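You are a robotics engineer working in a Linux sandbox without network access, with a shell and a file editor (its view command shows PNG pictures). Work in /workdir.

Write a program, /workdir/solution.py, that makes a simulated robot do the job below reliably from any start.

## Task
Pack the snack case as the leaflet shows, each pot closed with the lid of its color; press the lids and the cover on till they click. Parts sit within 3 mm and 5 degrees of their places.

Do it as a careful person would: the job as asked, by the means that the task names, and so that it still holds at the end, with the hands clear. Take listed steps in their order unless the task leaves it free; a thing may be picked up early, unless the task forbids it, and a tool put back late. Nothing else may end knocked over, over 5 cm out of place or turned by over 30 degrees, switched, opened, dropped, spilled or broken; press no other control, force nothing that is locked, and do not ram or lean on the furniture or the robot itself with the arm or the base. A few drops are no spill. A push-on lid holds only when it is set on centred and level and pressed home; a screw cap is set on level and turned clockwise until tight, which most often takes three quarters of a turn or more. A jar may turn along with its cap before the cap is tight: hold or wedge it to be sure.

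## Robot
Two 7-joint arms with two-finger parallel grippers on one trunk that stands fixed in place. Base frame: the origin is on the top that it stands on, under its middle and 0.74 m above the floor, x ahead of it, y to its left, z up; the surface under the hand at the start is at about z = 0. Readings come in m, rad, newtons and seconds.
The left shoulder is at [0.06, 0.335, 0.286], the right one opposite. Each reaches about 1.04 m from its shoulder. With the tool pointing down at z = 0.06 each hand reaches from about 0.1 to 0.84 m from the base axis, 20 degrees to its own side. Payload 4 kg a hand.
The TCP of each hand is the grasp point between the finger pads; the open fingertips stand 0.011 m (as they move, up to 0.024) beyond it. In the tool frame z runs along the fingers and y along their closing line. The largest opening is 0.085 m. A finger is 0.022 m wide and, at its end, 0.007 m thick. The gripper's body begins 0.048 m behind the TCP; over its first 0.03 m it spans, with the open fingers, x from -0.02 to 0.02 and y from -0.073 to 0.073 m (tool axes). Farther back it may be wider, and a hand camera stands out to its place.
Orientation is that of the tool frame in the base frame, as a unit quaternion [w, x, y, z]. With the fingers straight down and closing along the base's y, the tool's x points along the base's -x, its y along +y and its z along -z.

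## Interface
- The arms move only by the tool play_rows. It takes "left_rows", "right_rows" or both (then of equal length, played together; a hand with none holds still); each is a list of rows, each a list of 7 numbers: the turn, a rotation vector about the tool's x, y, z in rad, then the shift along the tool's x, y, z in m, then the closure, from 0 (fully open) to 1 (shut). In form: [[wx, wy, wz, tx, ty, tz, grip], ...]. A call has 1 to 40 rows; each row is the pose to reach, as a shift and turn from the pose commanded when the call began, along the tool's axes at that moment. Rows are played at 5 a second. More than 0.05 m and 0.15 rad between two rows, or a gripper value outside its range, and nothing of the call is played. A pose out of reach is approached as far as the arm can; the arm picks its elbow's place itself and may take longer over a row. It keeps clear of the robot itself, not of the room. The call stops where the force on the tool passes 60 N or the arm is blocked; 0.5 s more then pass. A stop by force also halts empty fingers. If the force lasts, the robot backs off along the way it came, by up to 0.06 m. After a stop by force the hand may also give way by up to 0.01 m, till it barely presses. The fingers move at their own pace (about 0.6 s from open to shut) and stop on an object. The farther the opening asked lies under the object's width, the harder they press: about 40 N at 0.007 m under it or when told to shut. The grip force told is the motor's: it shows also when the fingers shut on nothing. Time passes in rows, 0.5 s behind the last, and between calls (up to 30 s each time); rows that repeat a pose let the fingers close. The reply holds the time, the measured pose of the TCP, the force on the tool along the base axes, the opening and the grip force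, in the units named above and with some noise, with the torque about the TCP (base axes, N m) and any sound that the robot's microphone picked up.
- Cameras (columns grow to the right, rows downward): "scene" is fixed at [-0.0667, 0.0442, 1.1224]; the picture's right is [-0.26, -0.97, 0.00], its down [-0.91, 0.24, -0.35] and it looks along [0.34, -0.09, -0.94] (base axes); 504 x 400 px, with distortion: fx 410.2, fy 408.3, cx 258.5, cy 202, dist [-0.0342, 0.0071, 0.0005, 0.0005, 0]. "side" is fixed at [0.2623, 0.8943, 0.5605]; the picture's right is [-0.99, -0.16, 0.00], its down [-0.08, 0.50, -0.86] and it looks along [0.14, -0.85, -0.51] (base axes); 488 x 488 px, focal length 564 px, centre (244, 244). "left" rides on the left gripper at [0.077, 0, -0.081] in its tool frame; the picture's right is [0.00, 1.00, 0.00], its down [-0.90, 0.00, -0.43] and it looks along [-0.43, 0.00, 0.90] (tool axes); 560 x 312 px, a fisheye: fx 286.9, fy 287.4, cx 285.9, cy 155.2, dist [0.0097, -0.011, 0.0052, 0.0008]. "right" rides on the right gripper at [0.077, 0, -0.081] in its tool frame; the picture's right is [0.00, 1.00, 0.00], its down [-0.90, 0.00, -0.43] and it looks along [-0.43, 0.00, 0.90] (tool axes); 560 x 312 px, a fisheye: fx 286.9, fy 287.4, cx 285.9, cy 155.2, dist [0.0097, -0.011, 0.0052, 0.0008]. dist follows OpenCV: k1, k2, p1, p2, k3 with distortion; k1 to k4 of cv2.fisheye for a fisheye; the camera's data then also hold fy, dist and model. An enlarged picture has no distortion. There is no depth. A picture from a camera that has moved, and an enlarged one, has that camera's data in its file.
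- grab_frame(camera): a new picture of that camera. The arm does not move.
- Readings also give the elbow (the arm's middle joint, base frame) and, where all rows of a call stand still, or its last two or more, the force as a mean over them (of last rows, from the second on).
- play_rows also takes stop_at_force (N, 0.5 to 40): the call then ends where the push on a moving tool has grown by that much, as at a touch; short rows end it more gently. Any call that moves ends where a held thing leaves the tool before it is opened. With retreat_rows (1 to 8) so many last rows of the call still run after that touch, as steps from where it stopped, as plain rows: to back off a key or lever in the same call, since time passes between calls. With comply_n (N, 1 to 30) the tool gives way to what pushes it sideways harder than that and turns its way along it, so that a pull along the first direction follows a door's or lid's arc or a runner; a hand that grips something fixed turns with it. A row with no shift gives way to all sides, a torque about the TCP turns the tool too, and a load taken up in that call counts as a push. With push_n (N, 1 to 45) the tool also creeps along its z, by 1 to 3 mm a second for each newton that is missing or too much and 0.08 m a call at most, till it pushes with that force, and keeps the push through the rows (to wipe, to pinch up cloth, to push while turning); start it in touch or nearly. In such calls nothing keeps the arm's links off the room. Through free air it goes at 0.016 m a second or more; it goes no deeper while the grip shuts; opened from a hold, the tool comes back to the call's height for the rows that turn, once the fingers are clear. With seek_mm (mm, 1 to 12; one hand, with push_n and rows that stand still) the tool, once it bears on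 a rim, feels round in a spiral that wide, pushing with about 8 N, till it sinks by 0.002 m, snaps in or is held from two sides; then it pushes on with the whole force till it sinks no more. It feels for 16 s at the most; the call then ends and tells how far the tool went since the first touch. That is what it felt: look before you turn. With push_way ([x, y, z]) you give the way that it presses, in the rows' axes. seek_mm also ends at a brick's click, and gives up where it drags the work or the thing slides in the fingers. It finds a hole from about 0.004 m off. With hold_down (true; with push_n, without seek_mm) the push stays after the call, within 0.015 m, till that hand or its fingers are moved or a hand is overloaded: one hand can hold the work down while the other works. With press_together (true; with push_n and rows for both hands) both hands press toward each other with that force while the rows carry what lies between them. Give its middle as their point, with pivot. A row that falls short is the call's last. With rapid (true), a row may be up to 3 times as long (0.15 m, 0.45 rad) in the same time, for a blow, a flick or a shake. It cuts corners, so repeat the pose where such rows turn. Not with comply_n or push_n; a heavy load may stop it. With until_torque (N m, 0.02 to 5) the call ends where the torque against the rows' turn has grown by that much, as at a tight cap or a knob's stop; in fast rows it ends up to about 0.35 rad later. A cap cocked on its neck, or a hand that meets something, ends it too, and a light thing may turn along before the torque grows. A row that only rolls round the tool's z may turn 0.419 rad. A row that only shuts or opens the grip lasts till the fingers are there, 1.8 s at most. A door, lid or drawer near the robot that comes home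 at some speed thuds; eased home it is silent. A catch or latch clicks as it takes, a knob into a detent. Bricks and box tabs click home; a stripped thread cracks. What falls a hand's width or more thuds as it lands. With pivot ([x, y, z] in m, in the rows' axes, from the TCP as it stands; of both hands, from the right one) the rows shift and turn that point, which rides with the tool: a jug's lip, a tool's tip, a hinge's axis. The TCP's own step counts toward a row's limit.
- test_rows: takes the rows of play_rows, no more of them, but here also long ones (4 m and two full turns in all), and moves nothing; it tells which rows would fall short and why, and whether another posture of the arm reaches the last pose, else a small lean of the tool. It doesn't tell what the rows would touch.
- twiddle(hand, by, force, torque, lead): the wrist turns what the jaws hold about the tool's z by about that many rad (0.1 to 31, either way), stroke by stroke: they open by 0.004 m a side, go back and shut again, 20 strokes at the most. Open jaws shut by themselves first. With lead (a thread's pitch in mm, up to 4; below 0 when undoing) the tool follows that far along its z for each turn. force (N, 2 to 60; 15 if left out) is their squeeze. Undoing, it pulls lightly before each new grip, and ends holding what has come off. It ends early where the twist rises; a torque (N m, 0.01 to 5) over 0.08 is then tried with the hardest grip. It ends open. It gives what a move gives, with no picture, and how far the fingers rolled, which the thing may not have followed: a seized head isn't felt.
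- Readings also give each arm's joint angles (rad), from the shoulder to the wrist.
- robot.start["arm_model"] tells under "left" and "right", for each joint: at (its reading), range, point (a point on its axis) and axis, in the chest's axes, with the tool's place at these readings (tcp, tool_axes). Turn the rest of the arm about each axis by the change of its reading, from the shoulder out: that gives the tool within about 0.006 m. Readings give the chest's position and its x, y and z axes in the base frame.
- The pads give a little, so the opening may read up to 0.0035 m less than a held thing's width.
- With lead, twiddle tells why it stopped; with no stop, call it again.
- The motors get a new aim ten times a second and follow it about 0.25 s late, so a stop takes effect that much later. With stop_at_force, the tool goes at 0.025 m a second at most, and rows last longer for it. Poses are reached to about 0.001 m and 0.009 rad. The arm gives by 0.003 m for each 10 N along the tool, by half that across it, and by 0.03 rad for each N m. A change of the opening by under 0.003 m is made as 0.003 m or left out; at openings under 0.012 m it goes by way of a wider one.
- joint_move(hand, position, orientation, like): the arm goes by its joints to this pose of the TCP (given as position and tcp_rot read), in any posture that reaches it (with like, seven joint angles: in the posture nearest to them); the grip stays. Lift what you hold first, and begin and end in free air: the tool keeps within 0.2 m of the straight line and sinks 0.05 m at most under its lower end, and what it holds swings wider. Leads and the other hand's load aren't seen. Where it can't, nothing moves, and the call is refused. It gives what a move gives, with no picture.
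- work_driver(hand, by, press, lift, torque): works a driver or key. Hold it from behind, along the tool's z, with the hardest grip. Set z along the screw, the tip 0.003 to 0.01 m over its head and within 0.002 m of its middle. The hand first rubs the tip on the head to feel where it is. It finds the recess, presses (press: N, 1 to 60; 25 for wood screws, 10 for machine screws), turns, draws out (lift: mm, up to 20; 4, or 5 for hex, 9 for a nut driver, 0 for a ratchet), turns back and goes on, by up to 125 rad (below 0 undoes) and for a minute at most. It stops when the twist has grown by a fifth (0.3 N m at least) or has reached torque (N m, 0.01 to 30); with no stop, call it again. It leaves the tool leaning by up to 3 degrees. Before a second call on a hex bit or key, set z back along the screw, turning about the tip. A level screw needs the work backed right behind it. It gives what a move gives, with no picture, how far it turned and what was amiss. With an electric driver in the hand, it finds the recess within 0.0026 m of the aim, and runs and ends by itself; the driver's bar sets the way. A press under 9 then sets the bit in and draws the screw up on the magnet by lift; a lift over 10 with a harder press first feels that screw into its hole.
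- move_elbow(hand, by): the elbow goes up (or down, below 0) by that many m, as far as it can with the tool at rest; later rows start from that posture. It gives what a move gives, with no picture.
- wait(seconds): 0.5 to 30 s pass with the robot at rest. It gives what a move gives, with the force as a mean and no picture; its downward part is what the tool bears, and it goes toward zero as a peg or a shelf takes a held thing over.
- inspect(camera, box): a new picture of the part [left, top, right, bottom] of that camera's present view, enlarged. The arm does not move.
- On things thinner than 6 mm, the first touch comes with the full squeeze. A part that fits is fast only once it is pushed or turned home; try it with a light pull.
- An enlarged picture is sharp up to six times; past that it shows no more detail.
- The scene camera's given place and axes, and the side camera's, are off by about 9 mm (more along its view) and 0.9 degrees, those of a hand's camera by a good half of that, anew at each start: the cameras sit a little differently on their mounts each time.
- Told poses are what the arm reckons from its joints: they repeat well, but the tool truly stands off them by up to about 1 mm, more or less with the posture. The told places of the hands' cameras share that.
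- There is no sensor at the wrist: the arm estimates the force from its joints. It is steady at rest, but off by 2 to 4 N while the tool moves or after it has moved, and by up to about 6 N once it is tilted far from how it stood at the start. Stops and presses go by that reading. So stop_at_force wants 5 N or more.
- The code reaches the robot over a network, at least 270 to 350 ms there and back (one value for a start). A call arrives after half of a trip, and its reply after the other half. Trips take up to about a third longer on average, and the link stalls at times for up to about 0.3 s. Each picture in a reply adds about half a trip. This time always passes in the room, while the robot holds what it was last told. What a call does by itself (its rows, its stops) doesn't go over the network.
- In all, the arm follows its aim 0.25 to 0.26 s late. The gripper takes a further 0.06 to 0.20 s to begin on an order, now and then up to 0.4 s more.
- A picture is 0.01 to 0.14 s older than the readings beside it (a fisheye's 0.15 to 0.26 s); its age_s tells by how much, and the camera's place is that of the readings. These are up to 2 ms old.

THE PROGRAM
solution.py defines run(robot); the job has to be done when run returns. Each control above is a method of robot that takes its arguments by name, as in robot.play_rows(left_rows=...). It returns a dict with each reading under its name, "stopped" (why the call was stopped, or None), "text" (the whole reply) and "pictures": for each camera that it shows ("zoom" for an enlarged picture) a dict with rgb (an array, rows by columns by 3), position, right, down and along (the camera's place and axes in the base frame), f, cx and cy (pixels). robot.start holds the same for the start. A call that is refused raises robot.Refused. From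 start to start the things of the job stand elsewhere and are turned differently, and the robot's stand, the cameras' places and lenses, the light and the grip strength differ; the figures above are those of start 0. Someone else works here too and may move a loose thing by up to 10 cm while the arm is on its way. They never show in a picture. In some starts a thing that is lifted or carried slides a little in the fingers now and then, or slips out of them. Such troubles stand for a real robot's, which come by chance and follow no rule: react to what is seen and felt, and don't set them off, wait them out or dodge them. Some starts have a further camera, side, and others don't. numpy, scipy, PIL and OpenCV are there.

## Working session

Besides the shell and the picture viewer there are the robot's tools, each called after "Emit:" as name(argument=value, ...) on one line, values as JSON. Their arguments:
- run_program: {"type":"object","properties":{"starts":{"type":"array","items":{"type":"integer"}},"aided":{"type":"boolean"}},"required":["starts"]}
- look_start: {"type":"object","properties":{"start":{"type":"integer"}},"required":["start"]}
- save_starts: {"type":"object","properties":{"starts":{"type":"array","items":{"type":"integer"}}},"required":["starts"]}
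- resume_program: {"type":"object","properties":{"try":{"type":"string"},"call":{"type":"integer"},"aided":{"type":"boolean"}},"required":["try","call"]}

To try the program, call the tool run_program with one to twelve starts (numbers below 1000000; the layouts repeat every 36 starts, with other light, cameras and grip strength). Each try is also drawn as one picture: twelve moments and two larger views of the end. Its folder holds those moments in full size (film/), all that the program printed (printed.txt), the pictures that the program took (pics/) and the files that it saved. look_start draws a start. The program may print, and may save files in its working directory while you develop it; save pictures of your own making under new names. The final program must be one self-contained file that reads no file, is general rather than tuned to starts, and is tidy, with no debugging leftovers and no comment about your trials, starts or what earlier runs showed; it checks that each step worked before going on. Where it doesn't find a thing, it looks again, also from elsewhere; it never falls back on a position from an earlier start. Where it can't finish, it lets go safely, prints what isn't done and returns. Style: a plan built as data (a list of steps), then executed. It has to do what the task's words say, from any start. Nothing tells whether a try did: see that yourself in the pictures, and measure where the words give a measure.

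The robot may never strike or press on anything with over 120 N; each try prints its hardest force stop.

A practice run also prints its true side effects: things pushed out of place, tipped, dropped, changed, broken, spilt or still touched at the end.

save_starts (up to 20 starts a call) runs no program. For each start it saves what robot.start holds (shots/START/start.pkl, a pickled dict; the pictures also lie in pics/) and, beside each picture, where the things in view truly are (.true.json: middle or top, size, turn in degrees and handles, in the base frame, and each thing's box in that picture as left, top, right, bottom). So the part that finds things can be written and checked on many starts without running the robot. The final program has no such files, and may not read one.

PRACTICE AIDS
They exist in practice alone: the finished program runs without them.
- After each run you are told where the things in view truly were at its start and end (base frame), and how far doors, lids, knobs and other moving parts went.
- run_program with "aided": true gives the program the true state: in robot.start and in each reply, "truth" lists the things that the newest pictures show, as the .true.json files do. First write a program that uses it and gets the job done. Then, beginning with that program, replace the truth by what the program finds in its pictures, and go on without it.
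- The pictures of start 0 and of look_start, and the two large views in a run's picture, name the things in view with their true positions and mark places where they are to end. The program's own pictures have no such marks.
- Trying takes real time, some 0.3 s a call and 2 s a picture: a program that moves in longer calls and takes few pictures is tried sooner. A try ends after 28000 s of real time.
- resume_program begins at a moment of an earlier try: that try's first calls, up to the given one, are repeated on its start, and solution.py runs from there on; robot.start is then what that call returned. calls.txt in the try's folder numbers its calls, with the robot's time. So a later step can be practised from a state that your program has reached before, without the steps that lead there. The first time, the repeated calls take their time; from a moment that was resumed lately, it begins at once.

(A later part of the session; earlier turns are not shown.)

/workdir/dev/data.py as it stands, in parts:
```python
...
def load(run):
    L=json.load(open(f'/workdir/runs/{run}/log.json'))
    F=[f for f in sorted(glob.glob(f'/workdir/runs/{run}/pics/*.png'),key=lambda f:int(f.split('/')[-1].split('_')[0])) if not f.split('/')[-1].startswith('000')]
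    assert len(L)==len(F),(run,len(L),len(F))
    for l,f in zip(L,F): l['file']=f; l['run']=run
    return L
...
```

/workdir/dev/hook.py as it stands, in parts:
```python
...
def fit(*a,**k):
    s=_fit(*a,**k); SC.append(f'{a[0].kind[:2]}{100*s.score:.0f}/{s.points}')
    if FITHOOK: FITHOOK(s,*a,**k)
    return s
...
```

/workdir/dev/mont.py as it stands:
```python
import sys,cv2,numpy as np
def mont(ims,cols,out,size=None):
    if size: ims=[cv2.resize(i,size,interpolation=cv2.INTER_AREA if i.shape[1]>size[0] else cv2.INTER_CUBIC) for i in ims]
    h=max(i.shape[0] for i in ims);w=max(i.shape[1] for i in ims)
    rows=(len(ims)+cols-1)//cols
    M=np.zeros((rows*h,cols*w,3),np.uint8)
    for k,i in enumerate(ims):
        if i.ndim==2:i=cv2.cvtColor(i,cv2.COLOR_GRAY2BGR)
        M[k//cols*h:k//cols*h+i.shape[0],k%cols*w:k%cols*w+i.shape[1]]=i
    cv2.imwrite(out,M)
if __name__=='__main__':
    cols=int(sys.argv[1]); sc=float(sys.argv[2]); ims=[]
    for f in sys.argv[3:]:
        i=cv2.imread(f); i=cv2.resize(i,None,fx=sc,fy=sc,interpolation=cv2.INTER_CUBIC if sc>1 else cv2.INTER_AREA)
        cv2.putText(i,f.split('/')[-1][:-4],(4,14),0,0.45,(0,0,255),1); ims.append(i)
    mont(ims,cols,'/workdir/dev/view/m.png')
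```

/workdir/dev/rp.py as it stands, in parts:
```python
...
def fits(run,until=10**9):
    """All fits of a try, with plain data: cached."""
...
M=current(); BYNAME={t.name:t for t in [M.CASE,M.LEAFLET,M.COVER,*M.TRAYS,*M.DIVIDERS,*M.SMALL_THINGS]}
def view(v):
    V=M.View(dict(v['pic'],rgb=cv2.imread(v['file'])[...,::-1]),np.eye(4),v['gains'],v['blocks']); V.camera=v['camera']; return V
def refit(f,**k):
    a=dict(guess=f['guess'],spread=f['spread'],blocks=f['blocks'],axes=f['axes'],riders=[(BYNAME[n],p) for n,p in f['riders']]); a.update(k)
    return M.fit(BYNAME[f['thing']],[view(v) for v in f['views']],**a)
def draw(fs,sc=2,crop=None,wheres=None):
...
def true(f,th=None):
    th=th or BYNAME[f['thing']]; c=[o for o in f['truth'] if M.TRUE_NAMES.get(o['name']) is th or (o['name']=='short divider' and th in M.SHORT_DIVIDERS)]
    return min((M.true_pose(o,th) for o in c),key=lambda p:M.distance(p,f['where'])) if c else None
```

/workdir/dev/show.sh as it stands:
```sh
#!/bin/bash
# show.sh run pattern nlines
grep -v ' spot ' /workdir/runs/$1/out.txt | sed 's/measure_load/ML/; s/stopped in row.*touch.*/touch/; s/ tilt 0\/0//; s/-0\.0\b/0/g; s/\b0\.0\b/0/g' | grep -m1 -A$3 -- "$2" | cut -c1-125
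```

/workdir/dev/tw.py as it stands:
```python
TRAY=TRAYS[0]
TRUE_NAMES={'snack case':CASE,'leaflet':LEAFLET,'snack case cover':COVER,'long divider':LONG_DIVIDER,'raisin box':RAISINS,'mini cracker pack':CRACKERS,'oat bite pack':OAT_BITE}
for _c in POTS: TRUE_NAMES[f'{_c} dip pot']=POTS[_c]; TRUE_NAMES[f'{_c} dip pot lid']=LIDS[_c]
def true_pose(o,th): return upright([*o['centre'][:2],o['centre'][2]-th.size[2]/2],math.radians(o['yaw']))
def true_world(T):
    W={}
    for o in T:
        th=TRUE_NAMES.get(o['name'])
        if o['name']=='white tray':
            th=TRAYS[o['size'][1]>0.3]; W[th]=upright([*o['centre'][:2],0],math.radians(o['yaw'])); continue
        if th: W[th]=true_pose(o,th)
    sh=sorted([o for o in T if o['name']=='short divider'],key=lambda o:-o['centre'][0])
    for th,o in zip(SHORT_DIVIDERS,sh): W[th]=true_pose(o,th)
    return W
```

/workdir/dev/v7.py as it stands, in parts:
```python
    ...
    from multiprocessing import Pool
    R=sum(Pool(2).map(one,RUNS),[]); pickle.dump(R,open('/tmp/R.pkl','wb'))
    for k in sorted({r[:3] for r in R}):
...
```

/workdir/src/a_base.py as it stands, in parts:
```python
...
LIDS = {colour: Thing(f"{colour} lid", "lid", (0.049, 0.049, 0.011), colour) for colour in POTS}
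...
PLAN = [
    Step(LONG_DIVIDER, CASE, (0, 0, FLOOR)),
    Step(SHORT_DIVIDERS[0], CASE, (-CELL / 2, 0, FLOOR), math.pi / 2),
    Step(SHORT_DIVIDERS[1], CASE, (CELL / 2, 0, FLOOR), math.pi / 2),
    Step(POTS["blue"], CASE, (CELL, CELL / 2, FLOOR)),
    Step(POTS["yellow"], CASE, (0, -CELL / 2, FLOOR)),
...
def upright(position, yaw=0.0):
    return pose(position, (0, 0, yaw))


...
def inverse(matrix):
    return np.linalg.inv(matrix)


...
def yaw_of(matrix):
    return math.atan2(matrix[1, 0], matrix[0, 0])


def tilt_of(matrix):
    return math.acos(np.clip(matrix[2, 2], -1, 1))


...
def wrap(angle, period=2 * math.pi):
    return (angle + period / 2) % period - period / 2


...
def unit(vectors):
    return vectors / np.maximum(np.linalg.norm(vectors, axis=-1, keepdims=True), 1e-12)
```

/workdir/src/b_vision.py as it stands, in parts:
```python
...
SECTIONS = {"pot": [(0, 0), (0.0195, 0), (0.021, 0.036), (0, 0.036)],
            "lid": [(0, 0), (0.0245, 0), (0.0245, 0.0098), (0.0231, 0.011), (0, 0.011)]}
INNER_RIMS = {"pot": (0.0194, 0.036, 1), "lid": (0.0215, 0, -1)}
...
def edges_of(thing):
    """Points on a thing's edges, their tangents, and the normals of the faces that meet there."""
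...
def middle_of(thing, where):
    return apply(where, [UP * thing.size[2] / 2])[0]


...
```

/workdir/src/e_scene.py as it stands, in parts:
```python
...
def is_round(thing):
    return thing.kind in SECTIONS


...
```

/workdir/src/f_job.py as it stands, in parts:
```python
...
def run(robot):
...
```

```bash
cd /workdir && dev/show.sh 020_start1 '== long' 22; echo; dev/show.sh 020_start3 '== long' 42; dev/show.sh 020_start3 '== yellow lid' 8
```

```text
[48] 85s == long divider
  [50] approach right [-1.57  0.17] [ 4.  0. 44.] 
  [51] measure e(-0.5,1.1,0,-0.2) di59/68
  [53] measure e(-0.8,1.1,0,-0.2) di53/38
  [59] aim_camera True left [ 0.46 -0.04  0.25] [-2.62 -0.4 ] 
  [61] ML 1.0 91.5 e(-0.7,0.5,2.4,0.8) tilt 1/0 ca94/59 ca94/59 di69/25 ca48/95 ca48/95 di58/107 di56/108
  [64] ML 0.9 56.3 e(-0.6,0.9,2.2,0.7) tilt 0/1 ca94/51 ca94/51 di69/25 ca59/110 ca61/110 di59/95 di59/95
  [67] ML 0.6 55.9 e(-0.8,0.9,1.8,0.2) tilt 0/1 ca93/51 ca93/51 di68/24 ca60/110 ca61/109 di57/95 di57/95
   [68] touch
  [68] has_settled ok 0.4 3.2  
  [71] check stray 0 0 e(0,1.0,0,0) ca71/122 ca72/121 di65/68
[71] 138s == first short divider
first short divider: the right arm has no clear way
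[71] 138s !! regroup 
first short divider: the right arm has no clear way
[71] 138s !! regroup 
first short divider: the right arm has no clear way
[71] 138s !! regroup 
first short divider: the right arm has no clear way
[71] 138s !! regroup 
first short divider: the right arm has no clear way
[71] 138s !! regroup 
first short divider: the right arm has no clear way

[48] 85s == long divider
  [50] approach left [1.63 0.17] [-4.  0. 44.] 
  [51] measure e(-0.3,-0.4,0,0.1) di59/66
  [53] measure e(-0.2,-0.4,0,0) di55/36
  [59] aim_camera True right [ 0.47 -0.07  0.26] [ 2.88 -0.4 ] 
  [61] ML 2.0 90.2 e(-0.5,-0.3,0.2,0.4) tilt 1/1 ca82/61 ca82/61 di65/22 ca54/89 ca49/90 di77/140 di76/142
  [64] ML 0.5 57.7 e(-0.7,0.1,1.6,-0.1) ca86/53 ca86/53 di66/23 ca60/97 ca53/96 di62/130 di62/130
   [65] touch
  [65] has_settled ok 1.1 2.3  
  [68] check stray 0 0 e(0,0,0,0) ca67/124 ca67/123 di64/68
[68] 135s == first short divider
  [72] approach left [ 1.63 -0.  ] [-20.  -0.  42.] 
  [73] measure e(-0.5,-0.2,0,0) di59/65
  [75] measure e(0,-0.1,0,0) di54/52
  [81] aim_camera True right [ 0.38 -0.11  0.26] [ 1.84 -0.4 ] 
  [83] ML 1.7 89.2 e(0.7,-0.2,0,-0.2) ca69/173 ca69/173 di65/31 ca64/142 ca63/142 di61/128 di62/128
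  [86] ML 0.8 56.2 e(-0.2,0.4,0.9,-0.3) ca64/170 ca64/170 di64/32 ca63/155 ca63/155 di66/111 di66/111
   [87] touch
  [87] has_settled ok 0.9 1.1  
  [90] check stray 0 0 e(0,0,0,0) ca56/237 ca56/237 di57/65
[90] 174s == second short divider
  [94] approach left [1.63 0.  ] [-20.  -0.  42.] 
  [95] measure e(-0.2,-0.1,0,0) di54/65
  [97] measure e(-0.1,-0.1,0,0) di53/52
  [103] aim_camera True right [ 0.38 -0.19  0.26] [ 1.83 -0.4 ] 
  [105] ML 0.1 89.1 e(0,0.1,0,0) ca48/291 ca48/291 di64/31 ca55/195 ca55/195 di57/129 di57/129
  [108] ML 0.8 57.3 e(0.3,0.1,0.3,-0.1) ca45/286 ca45/286 di62/31 ca52/163 ca52/163 di58/111 di58/111
   [109] touch
  [109] has_settled ok 0.5 0.7  
  [112] check stray 0 0 e(1.0,0,0,0) ca56/353 ca56/353 di75/65
[112] 213s == blue pot
  [116] approach left [-1.57  0.17] [ 0.  4. 36.] 
  [117] measure e(0.4,-0.4,0,0) po44/96
  [119] measure e(0.3,-0.6,0,0) po45/96
  [124] ML 1.4 68.0 e(-0.3,-0.4,0,0) ca47/231 ca47/231 po39/86 po39/86
  [127] has_settled !! no 5.0 0 !!e(-3.4,2.8,-4.0,0) po24/83 po29/86
  [129] ML 1.4 9.3 e(-0.4,0.4,-0.7,0) po30/83 po35/84
  [132] has_settled ok 0.6 0 e(-1.0,0.3,0,0) po35/86 po35/86
  [135] check stray 1.1 0 e(-0.5,0,0,0) ca34/269 ca34/269 po42/96
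[135] 252s == yellow pot
  [139] approach right [3.14 0.  ] [-0.  0. 34.] 
  [140] measure e(-0.4,-0.3,0,0) po38/96
  [142] measure e(-0.4,-0.2,0,0) po38/106
[194] 356s == yellow lid
  [196] approach right [3.14 0.17] [ 4.  0. 24.] 
  [197] measure e(-0.9,0.6,-0.5,0) li27/96
  [199] measure e(-0.8,0.2,-0.5,0) li29/86
yellow lid: the yellow lid is not where it was
[201] 369s !! regroup li29/86
  [204] aim_camera True right [0.22 0.33 0.22] [-2.62  0.35] 
  [207] approach right [3.14 0.17] [ 4.  0. 24.] 
  [208] measure e(-0.5,-0.1,-0.5,0) li28/96
```

```bash
cd /workdir && dev/show.sh 020_start4 '== oat' 40; echo; dev/show.sh 020_start6 '== red pot' 75
```

```text
[254] 464s == oat bite pack
  [256] approach left [ 2.74 -0.17] [ 4. -0. 38.] 
  [257] measure e(-0.2,0.2,0,-0.5) pa40/81
  [259] measure e(-0.6,-0.6,0,-0.1) pa36/81
   [263] stopped in row 16 (left hand): the held thing left the tool; the commanded pose is now the measured 
oat bite pack: the left arm was held up on its way
[263] 480s !! regroup pa36/81
  [265] aim_camera True left [ 0.33 -0.05  0.22] [ 1.83 -0.  ] 
  [268] approach left [1.71 0.  ] [ 0. -0. 37.] 
  [269] measure !!e(-0.5,3.9,-6.0,1.7) tilt 0/23 pa50/53
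  [271] measure !!e(-0.4,-1.6,-6.0,3.2) tilt 0/23 pa43/40
oat bite pack: it is not between the fingers
[271] 490s !! regroup pa43/40
  [274] approach left [1.71 0.  ] [ 0. -0. 37.] 
  [275] measure !!e(-0.7,4.5,-6.0,1.0) tilt 0/23 pa52/58
  [277] measure !!e(-0.9,1.4,-6.0,3.1) tilt 0/23 pa41/46
oat bite pack: it is not between the fingers
[277] 499s !! regroup pa41/46
  [280] approach left [ 1.71 -0.  ] [ 0. -0. 37.] 
  [281] measure !!e(-0.7,4.4,-6.0,1.0) tilt 0/23 pa53/58
  [283] measure !!e(-0.7,-1.2,-6.0,3.2) tilt 0/23 pa44/45
oat bite pack: it is not between the fingers
[283] 507s !! regroup pa44/45
  [286] approach left [ 1.72 -0.  ] [ 0. -0. 37.] 
  [287] measure !!e(-0.6,4.5,-6.0,1.0) tilt 0/23 pa51/58
  [289] measure !!e(-1.2,3.6,-6.0,3.1) tilt 0/23 pa42/47
  [294] ML 1.2 67.0 !!e(-0.5,3.6,-4.1,-0.6) tilt 0/25 ca44/184 ca43/184 pa27/49 pa27/45
   [296] touch
  [297] has_settled ok 0.6 0 !!e(-0.5,3.8,-10.0,-0.3) tilt 0/23 pa32/21 pa18/37
  [300] check stray 1.1 0 e(0,0.2,0,0) ca42/242 ca42/242 pa44/62
[300] 532s == cracker pack
  [302] approach left [-2.93 -0.  ] [ 0. -0. 35.] 
  [303] measure e(0.4,0.6,0,-0.7) pa31/86
  [305] measure e(0.5,0,0,-0.3) pa40/102
  [310] ML 0.9 66.7 e(-0.1,-0.4,0.7,0.3) tilt 0/1 ca41/203 ca41/203 pa39/74 pa39/74
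  [313] has_settled ok 1.3 0.1 e(0.1,-0.2,0,-0.2) pa26/50 pa26/50
  [316] check stray 1.2 0 e(-0.2,0.6,0,0) ca38/258 ca38/258 pa45/102
[316] 559s == raisin box
  [318] approach left [1.65 0.01] [ 0. -0. 36.] 
  [319] measure e(0.3,0.4,0,0) pa48/84
  [321] measure e(-0.5,0,0,0.2) pa52/112

[154] 305s == red pot
  [156] approach right [3.14 0.  ] [-0.  0. 34.] 
  [157] measure e(1.1,-0.2,0,0) po26/96
  [159] measure e(-0.7,-0.4,0,0) po37/106
  [164] ML 2.3 64.7 !!e(-1.3,2.4,-1.3,0) ca52/295 ca52/295 po40/96 po41/96
  [167] has_settled ok 0.7 0 !!e(-1.1,2.6,0,0) po28/96 po28/96
  [170] check stray 2.0 0 e(0,1.2,0,0) ca50/357 ca50/357 po38/96
[170] 332s == blue lid
  [174] approach left [-3.14 -0.  ] [-0.  0. 23.] 
  [175] measure e(-0.6,-1.0,-0.5,0) li30/96
  [177] measure e(-0.4,-1.1,-0.5,0) li33/86
  [182] ML 1.7 59.6 e(1.3,0.3,0.1,0) ca43/171 ca43/170 po39/60 li29/85 li29/85
  [184] ML 0.7 11.8 e(1.4,0.7,0.3,0) li26/85 li26/85
   [185] touch
  [186] has_settled ok 0.5 2.0 e(0.8,-0.2,0.5,0) li27/85 li27/85
  [189] check stray 0.7 2.0 e(0.8,0.6,0.5,0) ca42/328 ca42/328 li38/96
   [194] heard: snap
  [197] check e(0.7,0.8,-0.5,0) ca39/322 ca39/323 li36/94
[197] 378s == yellow lid
  [199] approach left [ 3.14 -0.  ] [-0.  0. 23.] 
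  [200] measure e(0.8,0.3,-0.5,0) li34/96
  [202] measure e(0.8,0.1,-0.5,0) li33/86
  [207] ML 1.1 59.9 e(0.5,-0.3,0.4,0) ca52/274 ca52/274 po38/61 li29/84 li29/84
  [209] ML 0.5 12.0 e(0.6,-0.2,0.5,0) li32/85 li31/85
   [210] touch
  [211] has_settled ok 1.0 2.0 e(1.0,-0.6,0.5,0) tilt 0/1 li29/85 li29/85
  [214] check stray 0.4 2.0 e(0.5,-0.2,0.5,0) ca46/340 ca46/340 li28/96
   [219] heard: snap
  [222] check e(-0.2,0.3,-0.5,0) ca48/337 ca48/337 li28/92
[222] 419s == red lid
  [228] approach left [-2.61 -0.52] [-5. -3. 25.] 
  [229] measure e(1.0,0,-0.5,0) li39/90
  [231] measure e(0.5,-0.2,-0.5,0) li50/84
  [236] ML 3.2 62.0 !!e(-3.7,-2.4,2.5,0) tilt 0/4 ca58/130 ca58/130 po42/108 li34/83 li36/83
  [238] ML 0.7 12.0 !!e(-3.2,-2.4,2.5,0) tilt 0/4 li27/83 li27/83
   [239] touch
  [240] has_settled ok 0.5 2.0 !!e(-3.2,-1.9,-6.5,0) tilt 0/1 li7/84 li5/70
red lid: the red lid is not where it was
[243] 456s !! regroup ca70/107 ca70/107 li16/90
  [245] aim_camera True left [0.38 0.04 0.22] [ 0.79 -0.  ] 
  [248] aim_camera True left [0.41 0.04 0.22] [2.36 0.  ] 
  [251] aim_camera True left [0.42 0.02 0.22] [-2.35 -0.  ] 
  [254] aim_camera True left [0.39 0.02 0.22] [-1.31  0.  ] 
  [257] aim_camera True left [0.25 0.15 0.22] [0.   0.35] 
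  [260] aim_camera True left [0.4  0.35 0.22] [1.57 0.35] 
  [265] aim_camera True right [ 0.19 -0.1   0.22] [1.84 0.35] 
  [268] aim_camera True right [ 0.42 -0.29  0.22] [-2.88  0.  ] 
  [273] aim_camera True left [0.58 0.41 0.22] [-0.52 -0.  ] 
  [274] aim_camera False left [0.58 0.41 0.22] [-0.52 -0.  ] 
  [276] aim_camera False right [ 0.25 -0.68  0.25] [1.57 0.  ] 
  [278] aim_camera True right [ 0.55 -0.4   0.22] [-3.14  0.35] 
  [283] aim_camera True left [0.33 0.6  0.22] [-0. -0.] 
  [286] aim_camera False right [ 0.25 -0.68  0.25] [ 1.57 -0.  ] 
  [286] aim_camera False left [0.25 0.68 0.25] [-1.57 -0.  ] 
  [288] aim_camera True right [ 0.37 -0.6   0.22] [ 3.13 -0.  ] 
red lid: the red lid is nowhere to be seen
[289] 548s !! regroup 
  [293] aim_camera True left [0.39 0.08 0.22] [-1.57 -0.  ] 
  [296] aim_camera True left [0.37 0.06 0.22] [ 0.   -0.01] 
  [299] aim_camera True left [0.4  0.05 0.22] [1.57 0.35] 
  [302] aim_camera True left [0.35 0.   0.22] [3.14 0.35] 
  [305] aim_camera True left [0.2  0.1  0.22] [-1.57  0.35] 
  [308] aim_camera True left [0.44 0.31 0.22] [0.27 0.35] 
  [311] aim_camera True left [ 0.19 -0.11  0.22] [1.83 0.35] 
  [314] aim_camera True left [ 0.36 -0.29  0.22] [2.88 0.35] 
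  [317] aim_camera True left [0.59 0.36 0.22] [-1.83  0.34] 
  [318] aim_camera False left [0.59 0.36 0.22] [-1.83  0.34] 
  [320] aim_camera False right [ 0.25 -0.68  0.25] [1.57 0.  ] 
  [322] aim_camera True right [ 0.55 -0.4   0.22] [3.14 0.35] 
  [327] aim_camera True left [0.33 0.6  0.22] [ 0.01 -0.  ] 
  [330] aim_camera False right [ 0.25 -0.68  0.25] [1.57 0.  ] 
  [330] aim_camera False left [0.25 0.68 0.25] [-1.57 -0.  ] 
  [332] aim_camera True right [ 0.37 -0.6   0.22] [ 3.14 -0.  ] 
red lid: the red lid is nowhere to be seen
[333] 640s !! regroup 
  [337] aim_camera True left [0.39 0.08 0.22] [-1.57  0.  ] 
```

```bash
cd /workdir && dev/show.sh 020_start4 '== raisin' 24 | tail -17; python3 - <<'E'
import pickle,numpy as np
L=pickle.load(open('runs/020_start3/rec.pkl','rb'))
for i in (198,200,201):
    n,k,r=L[i]; print(i,n,r['right_position'],r['right_grip_width'],r['right_gripper_force'],r['right_wrist_force'],[round(0.085*(1-x[6]),4) for x in k['right_rows'][-1:]])
L=pickle.load(open('runs/020_start1/rec.pkl','rb'))
r=L[70][2]; print({k:r[k] for k in r if k.endswith(('position','elbow','angles'))})
E
cd runs; python3 ../dev/mont.py 2 1 020_start1/film/09* 020_start6/pics/$(ls 020_start6/pics | grep png | grep -v ^000 | sed -n '1p') >/dev/null; ls 020_start6/pics | grep png | tr '\n' ' ' | cut -c1200-1800; ls 020_start1/film
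```

```text
[332] 584s == review
  [334] aim_camera True left [ 0.38 -0.09  0.22] [1.57 0.35] 
[335] 587s == cracker pack
cracker pack: no hand can take it
[335] 587s !! regroup 
cracker pack: no hand can take it
[335] 587s !! regroup 
cracker pack: no hand can take it
[335] 587s !! regroup 
cracker pack: no hand can take it
[335] 587s !! regroup 
cracker pack: no hand can take it
[335] 587s !! regroup 
cracker pack: no hand can take it
[335] 587s !! regroup 
cracker pack: no hand can take it
[335] 587s !! regroup 
198 play_rows [0.25, 0.3573, 0.0304] 0.0571 0.3 [0.2, 0.7, 0.5] [0.057]
200 play_rows [0.25, 0.3577, 0.0308] 0.0525 35.1 [0.0, 1.4, 0.4] [0.041]
201 play_rows [0.2502, 0.3577, 0.0301] 0.0536 0.1 [0.6, 0.1, -1.9] [0.053]
{'left_position': [0.4605, -0.043, 0.2531], 'left_joint angles': [0.206, 0.894, -0.904, 0.991, 0.267, 1.56, -1.436], 'left_elbow': [0.3802, 0.271, 0.553], 'right_position': [0.3621, -0.1037, 0.125], 'right_joint angles': [-0.07, 0.499, -0.792, 2.098, 0.386, 0.588, 0.585], 'right_elbow': [0.2569, -0.351, 0.6568], 'chest position': [-0.0002, 0.0001, 0.2858]}
ft.png 339_left.png 343_left.png 346_left.png 349_left.png 352_left.png 355_left.png 358_left.png 362_left.png 367_right.png 372_left.png 378_right.png 383_left.png 386_left.png 389_left.png 393_left.png 396_left.png 399_left.png 402_left.png 405_left.png 408_left.png 414_right.png 419_left.png 424_right.png 429_left.png 433_left.png 436_left.png 439_left.png 442_left.png 445_left.png 448_left.png 451_left.png 455_left.png 460_right.png 465_left.png 470_right.png 475_left.png 479_left.png 482_left.png 485_left.png 488_left.png 491_left.png 494_left.png 497_left.png 500_left.png 506_right.png 51
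00_0s.png
01_20s.png
02_25s.png
03_39s.png
04_55s.png
05_67s.png
06_72s.png
07_99s.png
08_112s.png
09_124s.png
10_135s.png
11_151s.png
```

```bash
cd /workdir/dev && export OMP_NUM_THREADS=1 && cat > s1.py <<'E'
from rp import *
F3=fits('020_start3'); F4=fits('020_start4'); F6=fits('020_start6',245)
ims=[draw([f for f in F3 if f['n']==199][-1:],2,(180,80,400,300))]
ims+=[draw([f for f in F4 if f['n']==335][1:],2,(130,30,420,250))]
for f in F4:
    if f['n']==335: print(f['thing'],round(f['score'],2),1000*(f['where']-true(f))[:3,3],np.degrees(M.wrap(M.yaw_of(f['where'])-M.yaw_of(true(f)),np.pi)).round(1))
ims+=[draw([f for f in F4 if f['n']==269][-1:],2,(180,30,400,250))]
for n in (231,236,240,243): ims.append(draw([f for f in F6 if f['n']==n][-1:],2,(180,60,400,280)))
mont(ims,4,'view/m.png',(400,400))
E
python3 s1.py
```

```text
snack case 0.5 [0.6 1.5 0. ] 0.3
snack case 0.54 [0.7 1.5 0. ] 0.3
raisin box 0.44 [ 1.2  1.5 -0. ] -0.0
red lid 0.3 [-0.   1.2 -0.5] -85.3
yellow lid 0.36 [ 0.9  0.9 -0.5] 77.7
blue lid 0.32 [ 0.7  1.3 -0.5] -18.3
cracker pack 0.49 [10.3  2.  -0. ] -0.2
oat bite pack 0.44 [1.8 1.9 0. ] -0.5
```

View /workdir/dev/view/m.png

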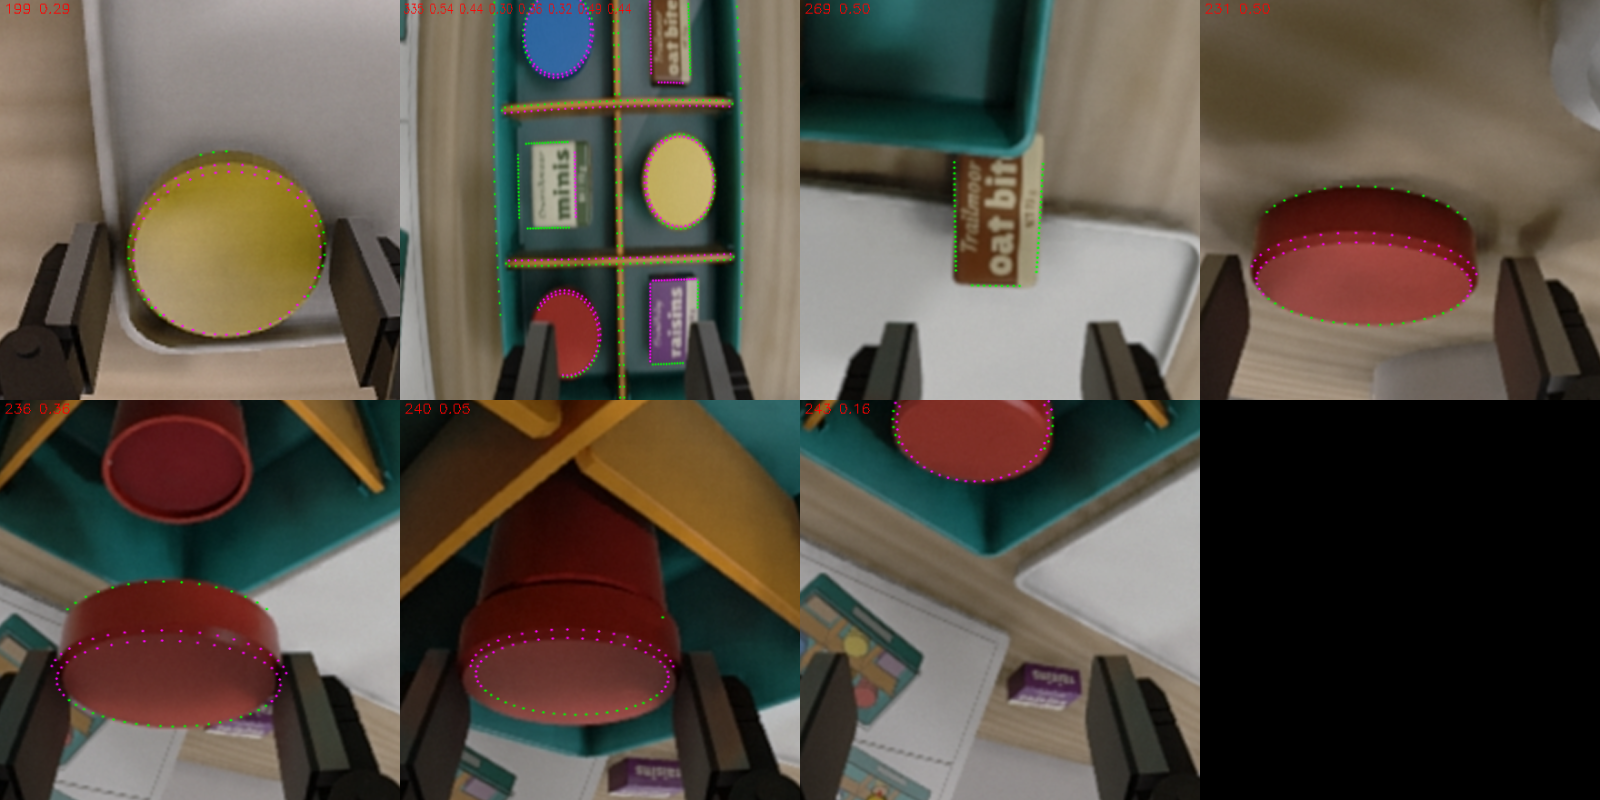

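```bash
cd /workdir && grep "spot.*tray" runs/020_start3/out.txt | cut -c1-120; python3 - <<'E'
import sys,pickle; sys.path.insert(0,'dev')
L=pickle.load(open('runs/020_start3/rec.pkl','rb'))
print([o for o in L[199][2]['truth'] if 'tray' in o['name'] or 'lid' in o['name']])
E
for r in runs/01[4-9]_* runs/020_*; do [ -f $r/out.txt ] && awk -v r=$r '/^[a-z]/ && !/:/{cur=$0} /== /{cur=$0} /left the tool|LOST/{print r, "|", cur, "|", substr($0,1,100)}' $r/out.txt; done | cut -c6-170; ls -d runs/01[4-9]_* runs/020_* | tr '\n' ' ' | sed 's/runs.//g'
```

```text
  [48] spot divider tray [ 0.348 -0.325  0.   ] tr55/398
  [48] spot snack tray [0.366 0.247 0.   ] tr42/390 tr5/310
[{'name': 'red dip pot lid', 'centre': [0.336, 0.438, 0.006], 'size': [0.049, 0.049, 0.011], 'yaw': 22.0, 'tilt': 0, 'foot_top_z': [0.0, 0.011]}, {'name': 'yellow dip pot lid', 'centre': [0.254, 0.356, 0.011], 'size': [0.049, 0.049, 0.011], 'yaw': -136.0, 'tilt': 0, 'foot_top_z': [0.005, 0.016]}, {'name': 'blue dip pot lid', 'centre': [0.396, -0.121, 0.041], 'size': [0.049, 0.049, 0.011], 'yaw': -22.0, 'tilt': 0, 'foot_top_z': [0.035, 0.046]}, {'name': 'white tray', 'centre': [0.365, 0.25, 0.006], 'size': [0.28, 0.28, 0.012], 'yaw': -88.0, 'tilt': 0, 'foot_top_z': [0.0, 0.012]}]
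016_start3 | blue pot |   193 lifted  F[-0.7, 1.2, 0.5] w0.0336 g0.1 stopped in row 4 (right hand): the held thing left the 
016_start3 | blue pot |   !! LOST at lift
019_start1 | [238] 360s == blue pot |    [247] stopped in row 4 (right hand): the held thing left the tool; the commanded pose is now the 
019_start4 | [121] 219s == second short divider |    [130] stopped in row 5 (left hand): the held thing left the tool; the commanded pose is now the m
020_start4 | [254] 464s == oat bite pack |    [263] stopped in row 16 (left hand): the held thing left the tool; the commanded pose is now the 
014_start0 015_start0 015_start3 015_start4 015_start9 016_start1 016_start12 016_start13 016_start3 016_start4 016_start6 016_start7 016_start9 017_start1 017_start3 017_start4 017_start6 018_start3 019_start1 019_start3 019_start4 019_start6 020_start1 020_start3 020_start4 020_start6 
```

```bash
cd /workdir/dev && export OMP_NUM_THREADS=1 && cat > s2.py <<'E'
from rp import *
from multiprocessing import Pool
def tilt(f):
    return [o['tilt'] for o in f['truth'] if M.TRUE_NAMES.get(o['name']) is BYNAME[f['thing']]][0]
def one(run):
    out=[]; seen=set()
    for f in fits(run):
        th=BYNAME[f['thing']]
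        if th.kind in('pot','lid','pack') and f['spread'][2]>0.004 and true(f) is not None and f['n'] not in seen and f['guess'][2,3]>0.06:
            seen.add(f['n']); T=true(f); ax=f['axes']; e=lambda w:1000*(M.middle_of(th,w)-M.middle_of(th,T))@ax
            R=[refit(f,spread=s) for s in((1e-5,0.0005,1e-5,0,0,0),(0.002,0.0005,0.002,0,0.05,0),(0.014,0.0005,0.007,0,0,0),(0.014,0.0005,0.007,0,0.2,0))]
            out.append((f"{run[1:3]}_{run[9:]}:{f['n']} {th.kind:4} tilt{tilt(f):2}",[np.r_[e(r.where)[[0,2]],np.degrees(M.tilt_of(r.where)),100*r.score] for r in R]))
    return out
if __name__=='__main__':
    R=sum(Pool(2).map(one,['019_start1','019_start3','019_start4','019_start6','020_start3','020_start4','020_start6']),[])
    calm={}
    for n,r in R:
        if np.abs(r[0][:2]).max()>1.8 or int(n[-2:])>1: print(n,' | '.join('%4.1f %4.1f %2.0f %2.0f'%tuple(x) for x in r))
        else: calm.setdefault(n.split()[1],[]).append(np.array(r)-np.r_[r[0][:2],0,r[0][3]])
    for k,v in calm.items(): print(k,len(v),'mean',np.mean(v,0).round(1).tolist()[1:],'\n   maxabs',np.abs(v).max(0).round(1).tolist()[1:])
E
python3 s2.py
```

```text
19_1:279 pot  tilt 0 -1.8 -0.4  0 36 | -2.1  0.6  0 42 | -2.2  0.7  0 42 | -2.2  0.7  0 42
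19_1:323 lid  tilt 0 -0.3  1.9  0  7 | -0.8  0.1  0 27 | -0.5 -0.4  0 27 | -0.5 -0.4  0 27
19_4:445 pack tilt 0 -0.5 -4.1  0  7 | -0.2 -0.6  2 36 | -1.3  1.1  0 35 | -2.8  4.1  6 34
19_4:560 lid  tilt 0  0.9 -2.5  0 19 |  0.8 -1.8  1 26 |  0.2 -1.2  0 21 |  0.6 -1.6  1 26
19_4:580 lid  tilt 0  0.9 -2.7  0 19 |  0.7 -1.9  1 26 |  0.1 -1.3  0 22 |  0.6 -1.7  1 26
19_4:600 lid  tilt 0  0.9 -2.3  0 18 |  0.7 -1.5  1 26 |  0.1 -0.8  0 21 |  0.5 -1.3  1 26
19_4:620 lid  tilt 0  0.9 -2.6  0 18 |  0.6 -1.8  1 26 |  0.1 -1.1  0 21 |  0.5 -1.6  1 26
19_4:640 lid  tilt 1  1.0 -2.1  0 19 |  0.7 -1.3  0 25 |  0.3 -0.9  0 21 |  0.6 -1.2  0 25
19_4:660 lid  tilt 0  0.9 -2.1  0 19 |  0.7 -1.3  1 26 |  0.2 -0.8  0 21 |  0.6 -1.2  1 26
19_4:680 lid  tilt 0  0.9 -2.1  0 19 |  0.6 -1.3  1 26 |  0.1 -0.7  0 21 |  0.5 -1.2  1 26
19_4:700 lid  tilt 0  1.3 -2.3  0 18 |  1.1 -1.5  1 25 |  0.7 -1.1  0 21 |  1.0 -1.4  1 25
20_4:294 pack tilt25 -4.0  4.1  0 20 | -3.9  5.8  0 27 | -11.7  4.8  0 27 | -7.0  5.6 21 38
20_6:236 lid  tilt 4  0.2 -0.9  0 24 |  0.3 -0.4  3 44 |  2.9 -4.5  0 36 |  0.0 -0.1  3 44
pot 16 mean [[-1.4, 1.9, 0.7, 8.0], [-1.6, 2.2, 0.2, 7.0], [-1.8, 2.4, 1.0, 7.8]] 
   maxabs [[2.0, 2.7, 1.2, 15.3], [2.9, 3.7, 0.4, 11.6], [3.1, 3.7, 3.2, 12.3]]
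lid 11 mean [[0.2, -0.2, 0.3, 0.9], [0.2, -0.1, 0.3, 1.3], [0.5, 0.1, 2.5, 1.3]] 
   maxabs [[0.6, 0.7, 0.6, 2.7], [0.9, 1.1, 0.6, 3.0], [2.0, 2.2, 12.6, 5.1]]
pack 13 mean [[-0.5, 1.1, 1.3, 5.8], [-0.8, 1.4, 0.2, 3.8], [-1.9, 3.5, 4.1, 6.9]] 
   maxabs [[1.0, 2.1, 2.7, 18.8], [1.5, 2.3, 0.4, 17.9], [4.1, 6.6, 9.0, 19.0]]
```

```bash
cd /workdir/dev && export OMP_NUM_THREADS=1 && cat > s3.py <<'E'
from rp import *
import dataclasses
from multiprocessing import Pool
kind=sys.argv[1]
F=[f for r in ['019_start1','019_start3','019_start4','019_start6','020_start3','020_start4','020_start6'] for f in fits(r) if (BYNAME[f['thing']].kind==kind or f['thing'].startswith(kind)) and f['by'].split('/')[1] in('measure','check') and f['score']>0.24 and true(f) is not None and abs(true(f)-f['where'])[2,3]<0.0012]
V=[view(f['views'][0]) for f in F]
def score(p):
    th0=BYNAME[F[0]['thing']]; S=[]
    if kind=='pot': M.SECTIONS['pot']=[(0,0),(p[0],0),(p[1],p[2]),(0,p[2])]; M.INNER_RIMS['pot']=(p[3],p[2],1)
    if kind=='lid': M.SECTIONS['lid']=[(0,0),(p[0],0),(p[1],p[2]),(p[3],0.011),(0,0.011)]
    M.edges_of.cache_clear()
    for f,v in zip(F,V):
        th=BYNAME[f['thing']]
        if th.kind=='pack': th=dataclasses.replace(th,size=tuple(p[:3]),rounding=p[3])
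        S.append(M.fit(th,[v],f['where'],(0.001,0.001,0,0,0,0.02*(th.kind=='pack')),f['blocks']).score)
    return np.mean(S)
th=BYNAME[F[0]['thing']]
p=np.array({'pot':[0.0195,0.021,0.036,0.0194],'lid':[0.0245,0.0245,0.0098,0.0231]}.get(kind) or [*th.size,th.rounding]); best=score(p); print(kind,len(F),1000*p,round(best,3))
for st in(0.0006,0.0003,0.0003,0.00015):
    for i in range(4):
        for s in(st,-st):
            while True:
                q=p.copy(); q[i]+=s
                if q[i]<0: break
                v=score(q)
                if v>best+0.001: p,best=q,v
                else: break
print('   ',(1000*p).round(2).tolist(),round(best,3))
E
(python3 s3.py pot; python3 s3.py oat; python3 s3.py raisin) > /tmp/a & (python3 s3.py lid; python3 s3.py cracker) > /tmp/b; wait; cat /tmp/a /tmp/b
```

```text
pot 53 [19.5 21.  36.  19.4] 0.376
    [18.6, 21.3, 36.0, 19.4] 0.4
oat 30 [54.  30.  20.   2.5] 0.444
    [54.6, 29.4, 19.7, 2.5] 0.494
raisin 6 [50.  36.  22.   0.6] 0.514
    [50.45, 36.0, 21.4, 0.6] 0.523
lid 49 [24.5 24.5  9.8 23.1] 0.332
    [20.6, 24.65, 10.4, 23.25] 0.443
cracker 9 [46.  42.  30.   2.5] 0.416
    [46.0, 42.0, 29.4, 2.5] 0.428
```

```bash
cd /workdir/dev && export OMP_NUM_THREADS=1 && cat > fin.py <<'E'
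"""fin.py RUNS: true end errors in the case frame, averaged over all pictures after the last change."""
from rp import *
def final(d):
    L=pickle.load(open(d+'/rec.pkl','rb')); last={}
    for n,k,r in L:
        if isinstance(r,dict):
            T=r.get('truth') or []; c=[o for o in T if o['name']=='snack case']
            if c:
                C=M.true_pose(c[0],M.CASE)
                for o in T:
                    th=M.TRUE_NAMES.get(o['name'])
                    if th and th.kind in('pot','lid','pack','cover'): last[th]=(M.inverse(C)@M.true_pose(o,th),o['tilt'])
    return last
if __name__=='__main__':
    E=[]
    for d in sorted(sum((glob.glob('/workdir/runs/'+a) for a in sys.argv[1:]),[])):
        last=final(d); out=''
        for st in M.PLAN[3:]:
            if st.thing not in last: out+=' ?'; continue
            w,tilt=last[st.thing]; seat=np.array(st.seat)+([s.seat for s in M.PLAN if s.thing is st.support] or [np.zeros(3)])[0]
            e=1000*(w[:3,3]-seat); y=0 if M.is_round(st.thing) else abs(np.degrees(M.wrap(M.yaw_of(w),np.pi)))
            if st.thing.kind=='lid': out+=' L' if abs(e[2])<1.1 and np.hypot(*e[:2])<5 else ' --'
            elif np.linalg.norm(e)<6 and tilt<4: out+=f" {np.hypot(*e[:2]):.1f}"+(f"/{y:.0f}" if y>2 else '')+('^' if e[2]>1.1 else ''); E.append(e[:2])
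            else: out+=' --'
        print(os.path.basename(d),out)
    print('mean',np.mean(E,0),'sd',np.std(E,0).round(2).tolist())
E
python3 fin.py '019*' '020*'
```

```text
019_start1  1.4 3.3 1.9 L L L 2.7 1.7 -- --
019_start3  -- -- -- -- -- -- -- -- -- --
019_start4  0.7 3.1 1.4 L L L 0.9 0.7 1.4 --
019_start6  -- -- -- -- -- -- -- -- -- --
020_start1  -- -- -- -- -- -- -- -- -- --
020_start3  1.4 1.4 1.4 L -- -- -- -- -- --
020_start4  0.7 2.1 0.7 L L L 1.4 1.1 0.7 --
020_start6  1.4 0.3 2.8 L L -- -- -- -- --
mean [-0.4  0.2] sd [1.17, 1.17]
```

```bash
cd /workdir && python3 -c "
import json
t=json.load(open('shots/0/pics/000_scene.true.json')); t=t if isinstance(t,list) else t
print(type(t), t.keys() if isinstance(t,dict) else len(t)); print(str(t)[:600])"; ls start0 start0/pics
```

```text
<class 'dict'> dict_keys(['time_s', 'things'])
{'time_s': 0.0, 'things': [{'name': 'snack case', 'centre': [0.359, -0.089, 0.028], 'size': [0.246, 0.166, 0.056], 'yaw': -87.0, 'tilt': 0, 'foot_top_z': [0.0, 0.056], 'box': [216, 144, 316, 225]}, {'name': 'long divider', 'centre': [0.296, -0.387, 0.03], 'size': [0.238, 0.003, 0.042], 'yaw': -86.0, 'tilt': 0, 'foot_top_z': [0.009, 0.051], 'box': [331, 165, 410, 195]}, {'name': 'short divider', 'centre': [0.256, -0.389, 0.03], 'size': [0.158, 0.003, 0.042], 'yaw': -86.0, 'tilt': 0, 'foot_top_z': [0.009, 0.051], 'box': [349, 181, 403, 203]}, {'name': 'short divider', 'centre': [0.216, -0.392, 0
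start0:
pics

start0/pics:
000_left.json
000_left.png
000_right.json
000_right.png
000_scene.json
000_scene.png
000_side.json
000_side.png
```

View /workdir/start0/pics/000_scene.png

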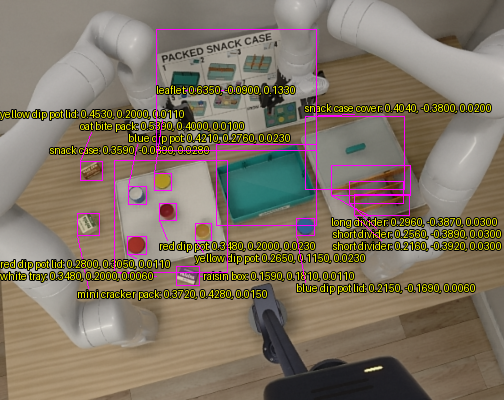

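```bash
cd /workdir/dev && export OMP_NUM_THREADS=1 && cat > s4.py <<'E'
from rp import *
from multiprocessing import Pool
RID=[(s.thing,M.upright(s.seat,s.turn)) for s in M.PLAN[:3]]
def one(run):
    out=[]; seen=set()
    for f in fits(run):
        if f['thing']!='snack case' or len(f['riders'])<3 or f['n'] in seen or 'watch' in f['by'] or f['views'][0]['camera'][2,3]<0.15 or true(f) is None: continue
        seen.add(f['n']); V=view(f['views'][0]); C=true(f)
        for m,spread in enumerate([(0.003,0.003,0,0,0,0.015),(0.003,0.003,0.001,0,0,0.015),(0.003,0.003,0.002,0.005,0.005,0.015),(0.003,0.003,0.003,0.02,0.02,0.015)]):
            c=refit(f,guess=f['where'],riders=RID,spread=spread)
            if c.score<0.3: continue
            if m==3: print('',end='')
            for o in f['truth']:
                th=M.TRUE_NAMES.get(o['name'])
                if not th or th.kind not in('pot','lid','pack'): continue
                rel=M.inverse(C)@M.true_pose(o,th); z=0.035 if th.kind=='lid' else 0.006
                if abs(rel[2,3]-z)>0.0011 or abs(rel[0,3])>0.1 or abs(rel[1,3])>0.06: continue
                rel[2,3]=z; g=c.where@rel
                if th.kind=='pot' and any(M.TRUE_NAMES.get(p['name']) is M.LIDS[th.colour] and np.linalg.norm(np.subtract(p['centre'],o['centre']))<0.03 for p in f['truth']): continue
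                bl=[b for b in f['blocks'] if np.linalg.norm(b[0][:3,3]-M.middle_of(th,g))>0.028]
                s=M.fit(th,[V],g,(0.002,0.002,0,0,0,0.03*(th.kind=='pack')),bl,c.where[:3,:3])
                if s.score>0.25 and s.points>50: out.append((run,th.colour,m,f['n'],1000*(M.inverse(c.where)@s.where)[:2,3],1000*rel[:2,3],'check' in f['by'] or 1,th.kind,1000*(c.where[2,3])))
    return out
if __name__=='__main__':
    R=sum(Pool(2).map(one,['019_start1','019_start4','020_start3','020_start4','020_start6']),[]); pickle.dump(R,open('/tmp/R.pkl','wb'))
    for m in range(4):
        D=[];B=[]
        for k in sorted({r[:2] for r in R}):
            rr=[r for r in R if r[:2]==k and r[2]==m and not(k[0]=='019_start4' and r[3]>520)]
            if len(rr)>2:
                P=np.array([r[4] for r in rr]); D+=list((P-P.mean(0))*(len(rr)/(len(rr)-1))**.5); B.append(P.mean(0)-np.mean([r[5] for r in rr],0))
        print(m,len(D),'scatter',np.std(D,0).round(2).tolist(),'max',np.abs(D).max().round(1),'vs truth',np.mean(B,0),np.std(B,0).round(2).tolist(),'z',np.mean([r[8] for r in R if r[2]==m]).round(2),np.std([r[8] for r in R if r[2]==m]).round(2))
E
python3 s4.py
```

```text
0 134 scatter [0.54, 0.74] max 3.1 vs truth [-0.  -0.3] [0.42, 0.55] z 0.0 0.0
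1 139 scatter [0.52, 0.72] max 3.1 vs truth [-0.1 -0.2] [0.41, 0.54] z 0.43 0.44
2 138 scatter [0.49, 0.71] max 3.0 vs truth [-0.  -0.3] [0.42, 0.5] z 0.45 0.44
3 136 scatter [0.53, 0.75] max 3.4 vs truth [ 0.  -0.3] [0.42, 0.5] z 0.5 0.42
```

```bash
cd /workdir/dev && export OMP_NUM_THREADS=1 && sed -i "s/'check' in f\['by'\] or 1,/M.apply(M.inverse(s.where@M.upright((0,0,0),M.yaw_of(c.where)-M.yaw_of(s.where))),[V.eye])[0],/; s/for m,spread in enumerate(\[.*\]):/for m,spread in enumerate([(0.003,0.003,0.001,0,0,0.015)]):/; s/for m in range(4):/for m in range(1):/" s4.py && cat >> s4.py <<'E'
    X={}
    for k in sorted({r[:2] for r in R}):
        rr=[r for r in R if r[:2]==k and not(k[0]=='019_start4' and r[3]>520)]
        if len(rr)>2:
            P=np.array([r[4] for r in rr])
            if len(sys.argv)>1: print(k,' '.join(f"{r[7][0]}{r[3]}({d[0]:.1f},{d[1]:.1f})" for r,d in zip(rr,P-np.median(P,0))))
            for r,d in zip(rr,P-P.mean(0)):
                u=M.unit(r[6][:2]); X.setdefault(r[7],[]).append((d@u,d@[-u[1],u[0]],np.degrees(np.arctan2(np.hypot(*r[6][:2]),r[6][2]))))
    for k,v in X.items():
        v=np.array(v)
        for lo,hi in((0,20),(20,35),(35,90)):
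            w=v[(v[:,2]>=lo)&(v[:,2]<hi)]
            if len(w): print(k,lo,len(w),'radial/tang mean',w[:,:2].mean(0).round(2).tolist(),'sd',w[:,:2].std(0).round(2).tolist())
E
python3 s4.py v | sed 's/-0\.0/0/g; s/0\.0/0/g; s/0\././g' | cut -c1-260
```

```text
0 139 scatter [.52, .72] max 3.1 vs truth [-.1 -.2] [.41, .54] z .43 .44
('019_start1', 'blue') p267(-.3,.3) p279(.2,.4) p289(.2,.4) p323(-.1,.1) l340(0,0) l352(.1,0) l359(.1,-.1) l366(.2,0) l402(-.1,0) l416(0,0) l428(0,.1) l438(0,0) l448(-.1,.1) l458(0,0) l478(0,-.2)
('019_start1', 'brown') p416(-.1,-.2) p438(.3,0) p458(0,1.0)
('019_start1', 'red') p311(.7,-.1) p376(.7,0) l392(-.3,.1) l468(0,0) l478(-.1,0)
('019_start1', 'yellow') p289(.6,.5) p301(.8,.9) p311(.8,.6) p323(.4,.6) p325(.4,.5) p327(.4,.5) p332(.3,.6) p340(.3,.7) p352(.4,.7) l366(-.6,-.9) l376(-.3,-.5) l383(-.5,-.8) l392(-.6,-1.0) l416(-.4,-.5) l438(-.3,-.6) l458(-.3,-.7) l468(-.5,-1.0) l478(-.5,-.9)
('019_start4', 'blue') p230(.8,.9) p240(1.2,1.8) p246(1.2,1.7) p326(.8,.9) l340(0,-.2) l350(.1,0) l352(.3,.1) l354(.2,.1) l359(0,-.1) l368(.1,-.1) l405(0,0) l415(0,0) l435(0,-.1) l445(-.2,0) l455(0,-.2) l475(-.1,-.1) l485(-.1,0) l495(-.1,-.1) l505(-.1,0) l515(
('019_start4', 'brown') p415(0,1.7) p435(-.2,-.5) p455(.1,-1.0) p475(-.3,.2) p495(0,.3) p515(.6,-.2)
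('019_start4', 'red') p268(-2.5,4.2) p298(2.8,3.4) p314(0,-.1) p326(-.2,-.5) p380(.4,0)
('019_start4', 'yellow') p246(-.2,.7) p258(.2,.3) p268(.2,.4) p280(.3,0) p298(.3,0) p326(0,-.1) p328(.1,.4) p333(0,0) p340(-.1,0) p350(-.1,.4) l368(-1.5,0)
('020_start3', 'blue') p135(-.3,-.3) p147(.2,.1) p153(.3,0) p179(0,0) l194(-.1,-2.6)
('020_start3', 'yellow') p153(0,.1) p163(.1,.3) p169(.2,.3) p179(-.4,-.1) p186(-.1,-2.6) p194(0,-2.4)
('020_start4', 'blue') p143(.6,-.2) p187(0,.1) l201(0,0) l211(.2,.2) l218(.1,0) l227(.1,0) l310(-.4,0) l316(-.3,-.1) l335(-.4,-.4)
('020_start4', 'brown') p300(0,-.5) p310(.1,-.3) p316(0,.3) p335(-.8,.4)
('020_start4', 'green') p316(-.5,-.2) p326(.2,.2) p332(.2,.2) p335(-.2,-.9)
('020_start4', 'red') p175(-.2,.3) p239(0,.3) l254(0,0) l316(-.5,-.1) l335(.6,-.5)
('020_start4', 'yellow') p159(.6,.6) p211(.5,.9) l227(-.2,-.3) l316(-.2,.3) l326(.1,-.1) l332(0,-.2) l335(0,0)
('020_start6', 'blue') p136(-.3,-.2) p170(-.1,-.4) p182(.1,.2) l197(.6,.2)
('020_start6', 'red') p170(.3,0) p207(0,0) p214(0,0) p222(-.4,0)
('020_start6', 'yellow') p154(.3,.3) p164(.5,-.1) p170(.5,.1) p182(-.4,-.2) p189(-.3,-.1) p197(-.3,-.1) p207(.4,.6) l222(-.3,.2)
pot 0 2 radial/tang mean [-.22, .26] sd [.15, .15]
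pot 20 37 radial/tang mean [.11, -.38] sd [.7, .75]
pot 35 25 radial/tang mean [-.3, -.2] sd [.6, .6]
lid 0 9 radial/tang mean [09, 06] sd [.36, .16]
lid 20 20 radial/tang mean [01, 09] sd [.45, .52]
lid 35 29 radial/tang mean [-.11, 01] sd [.17, .45]
pack 0 2 radial/tang mean [.71, -.13] sd [03, 07]
pack 20 15 radial/tang mean [06, 02] sd [.29, .6]
```

```bash
cd /workdir/dev && export OMP_NUM_THREADS=1 && cat > s1.py <<'E'
from rp import *
ims=[]
for run,n in(('020_start3',186),('020_start6',164)):
    fs=[f for f in fits(run) if f['n']==n and f['thing']=='snack case']
    for f in fs: print(n,round(f['score'],2),1000*(f['guess']-true(f))[:3,3],1000*(f['where']-true(f))[:3,3])
    s=refit(fs[0],spread=(0.003,0.003,0.001,0,0,0.015)); print(s.score,1000*(s.where-true(f))[:3,3])
    ims.append(draw(fs[:1],2,(60,0,500,312)))
mont(ims,2,'view/m.png')
E
python3 s1.py
```

```text
186 0.43 [-0.3  0.6  0. ] [2.2 0.6 0. ]
186 0.42 [-0.3  0.6  0. ] [-0.2  0.7  0. ]
0.43573985626566153 [2.4 0.3 0.6]
164 0.52 [-0.6 -0.   0. ] [-0.6 -0.7  0. ]
164 0.52 [-0.6 -0.   0. ] [-0.6 -0.7  0. ]
0.5193196288470439 [-0.6 -0.7  0. ]
```

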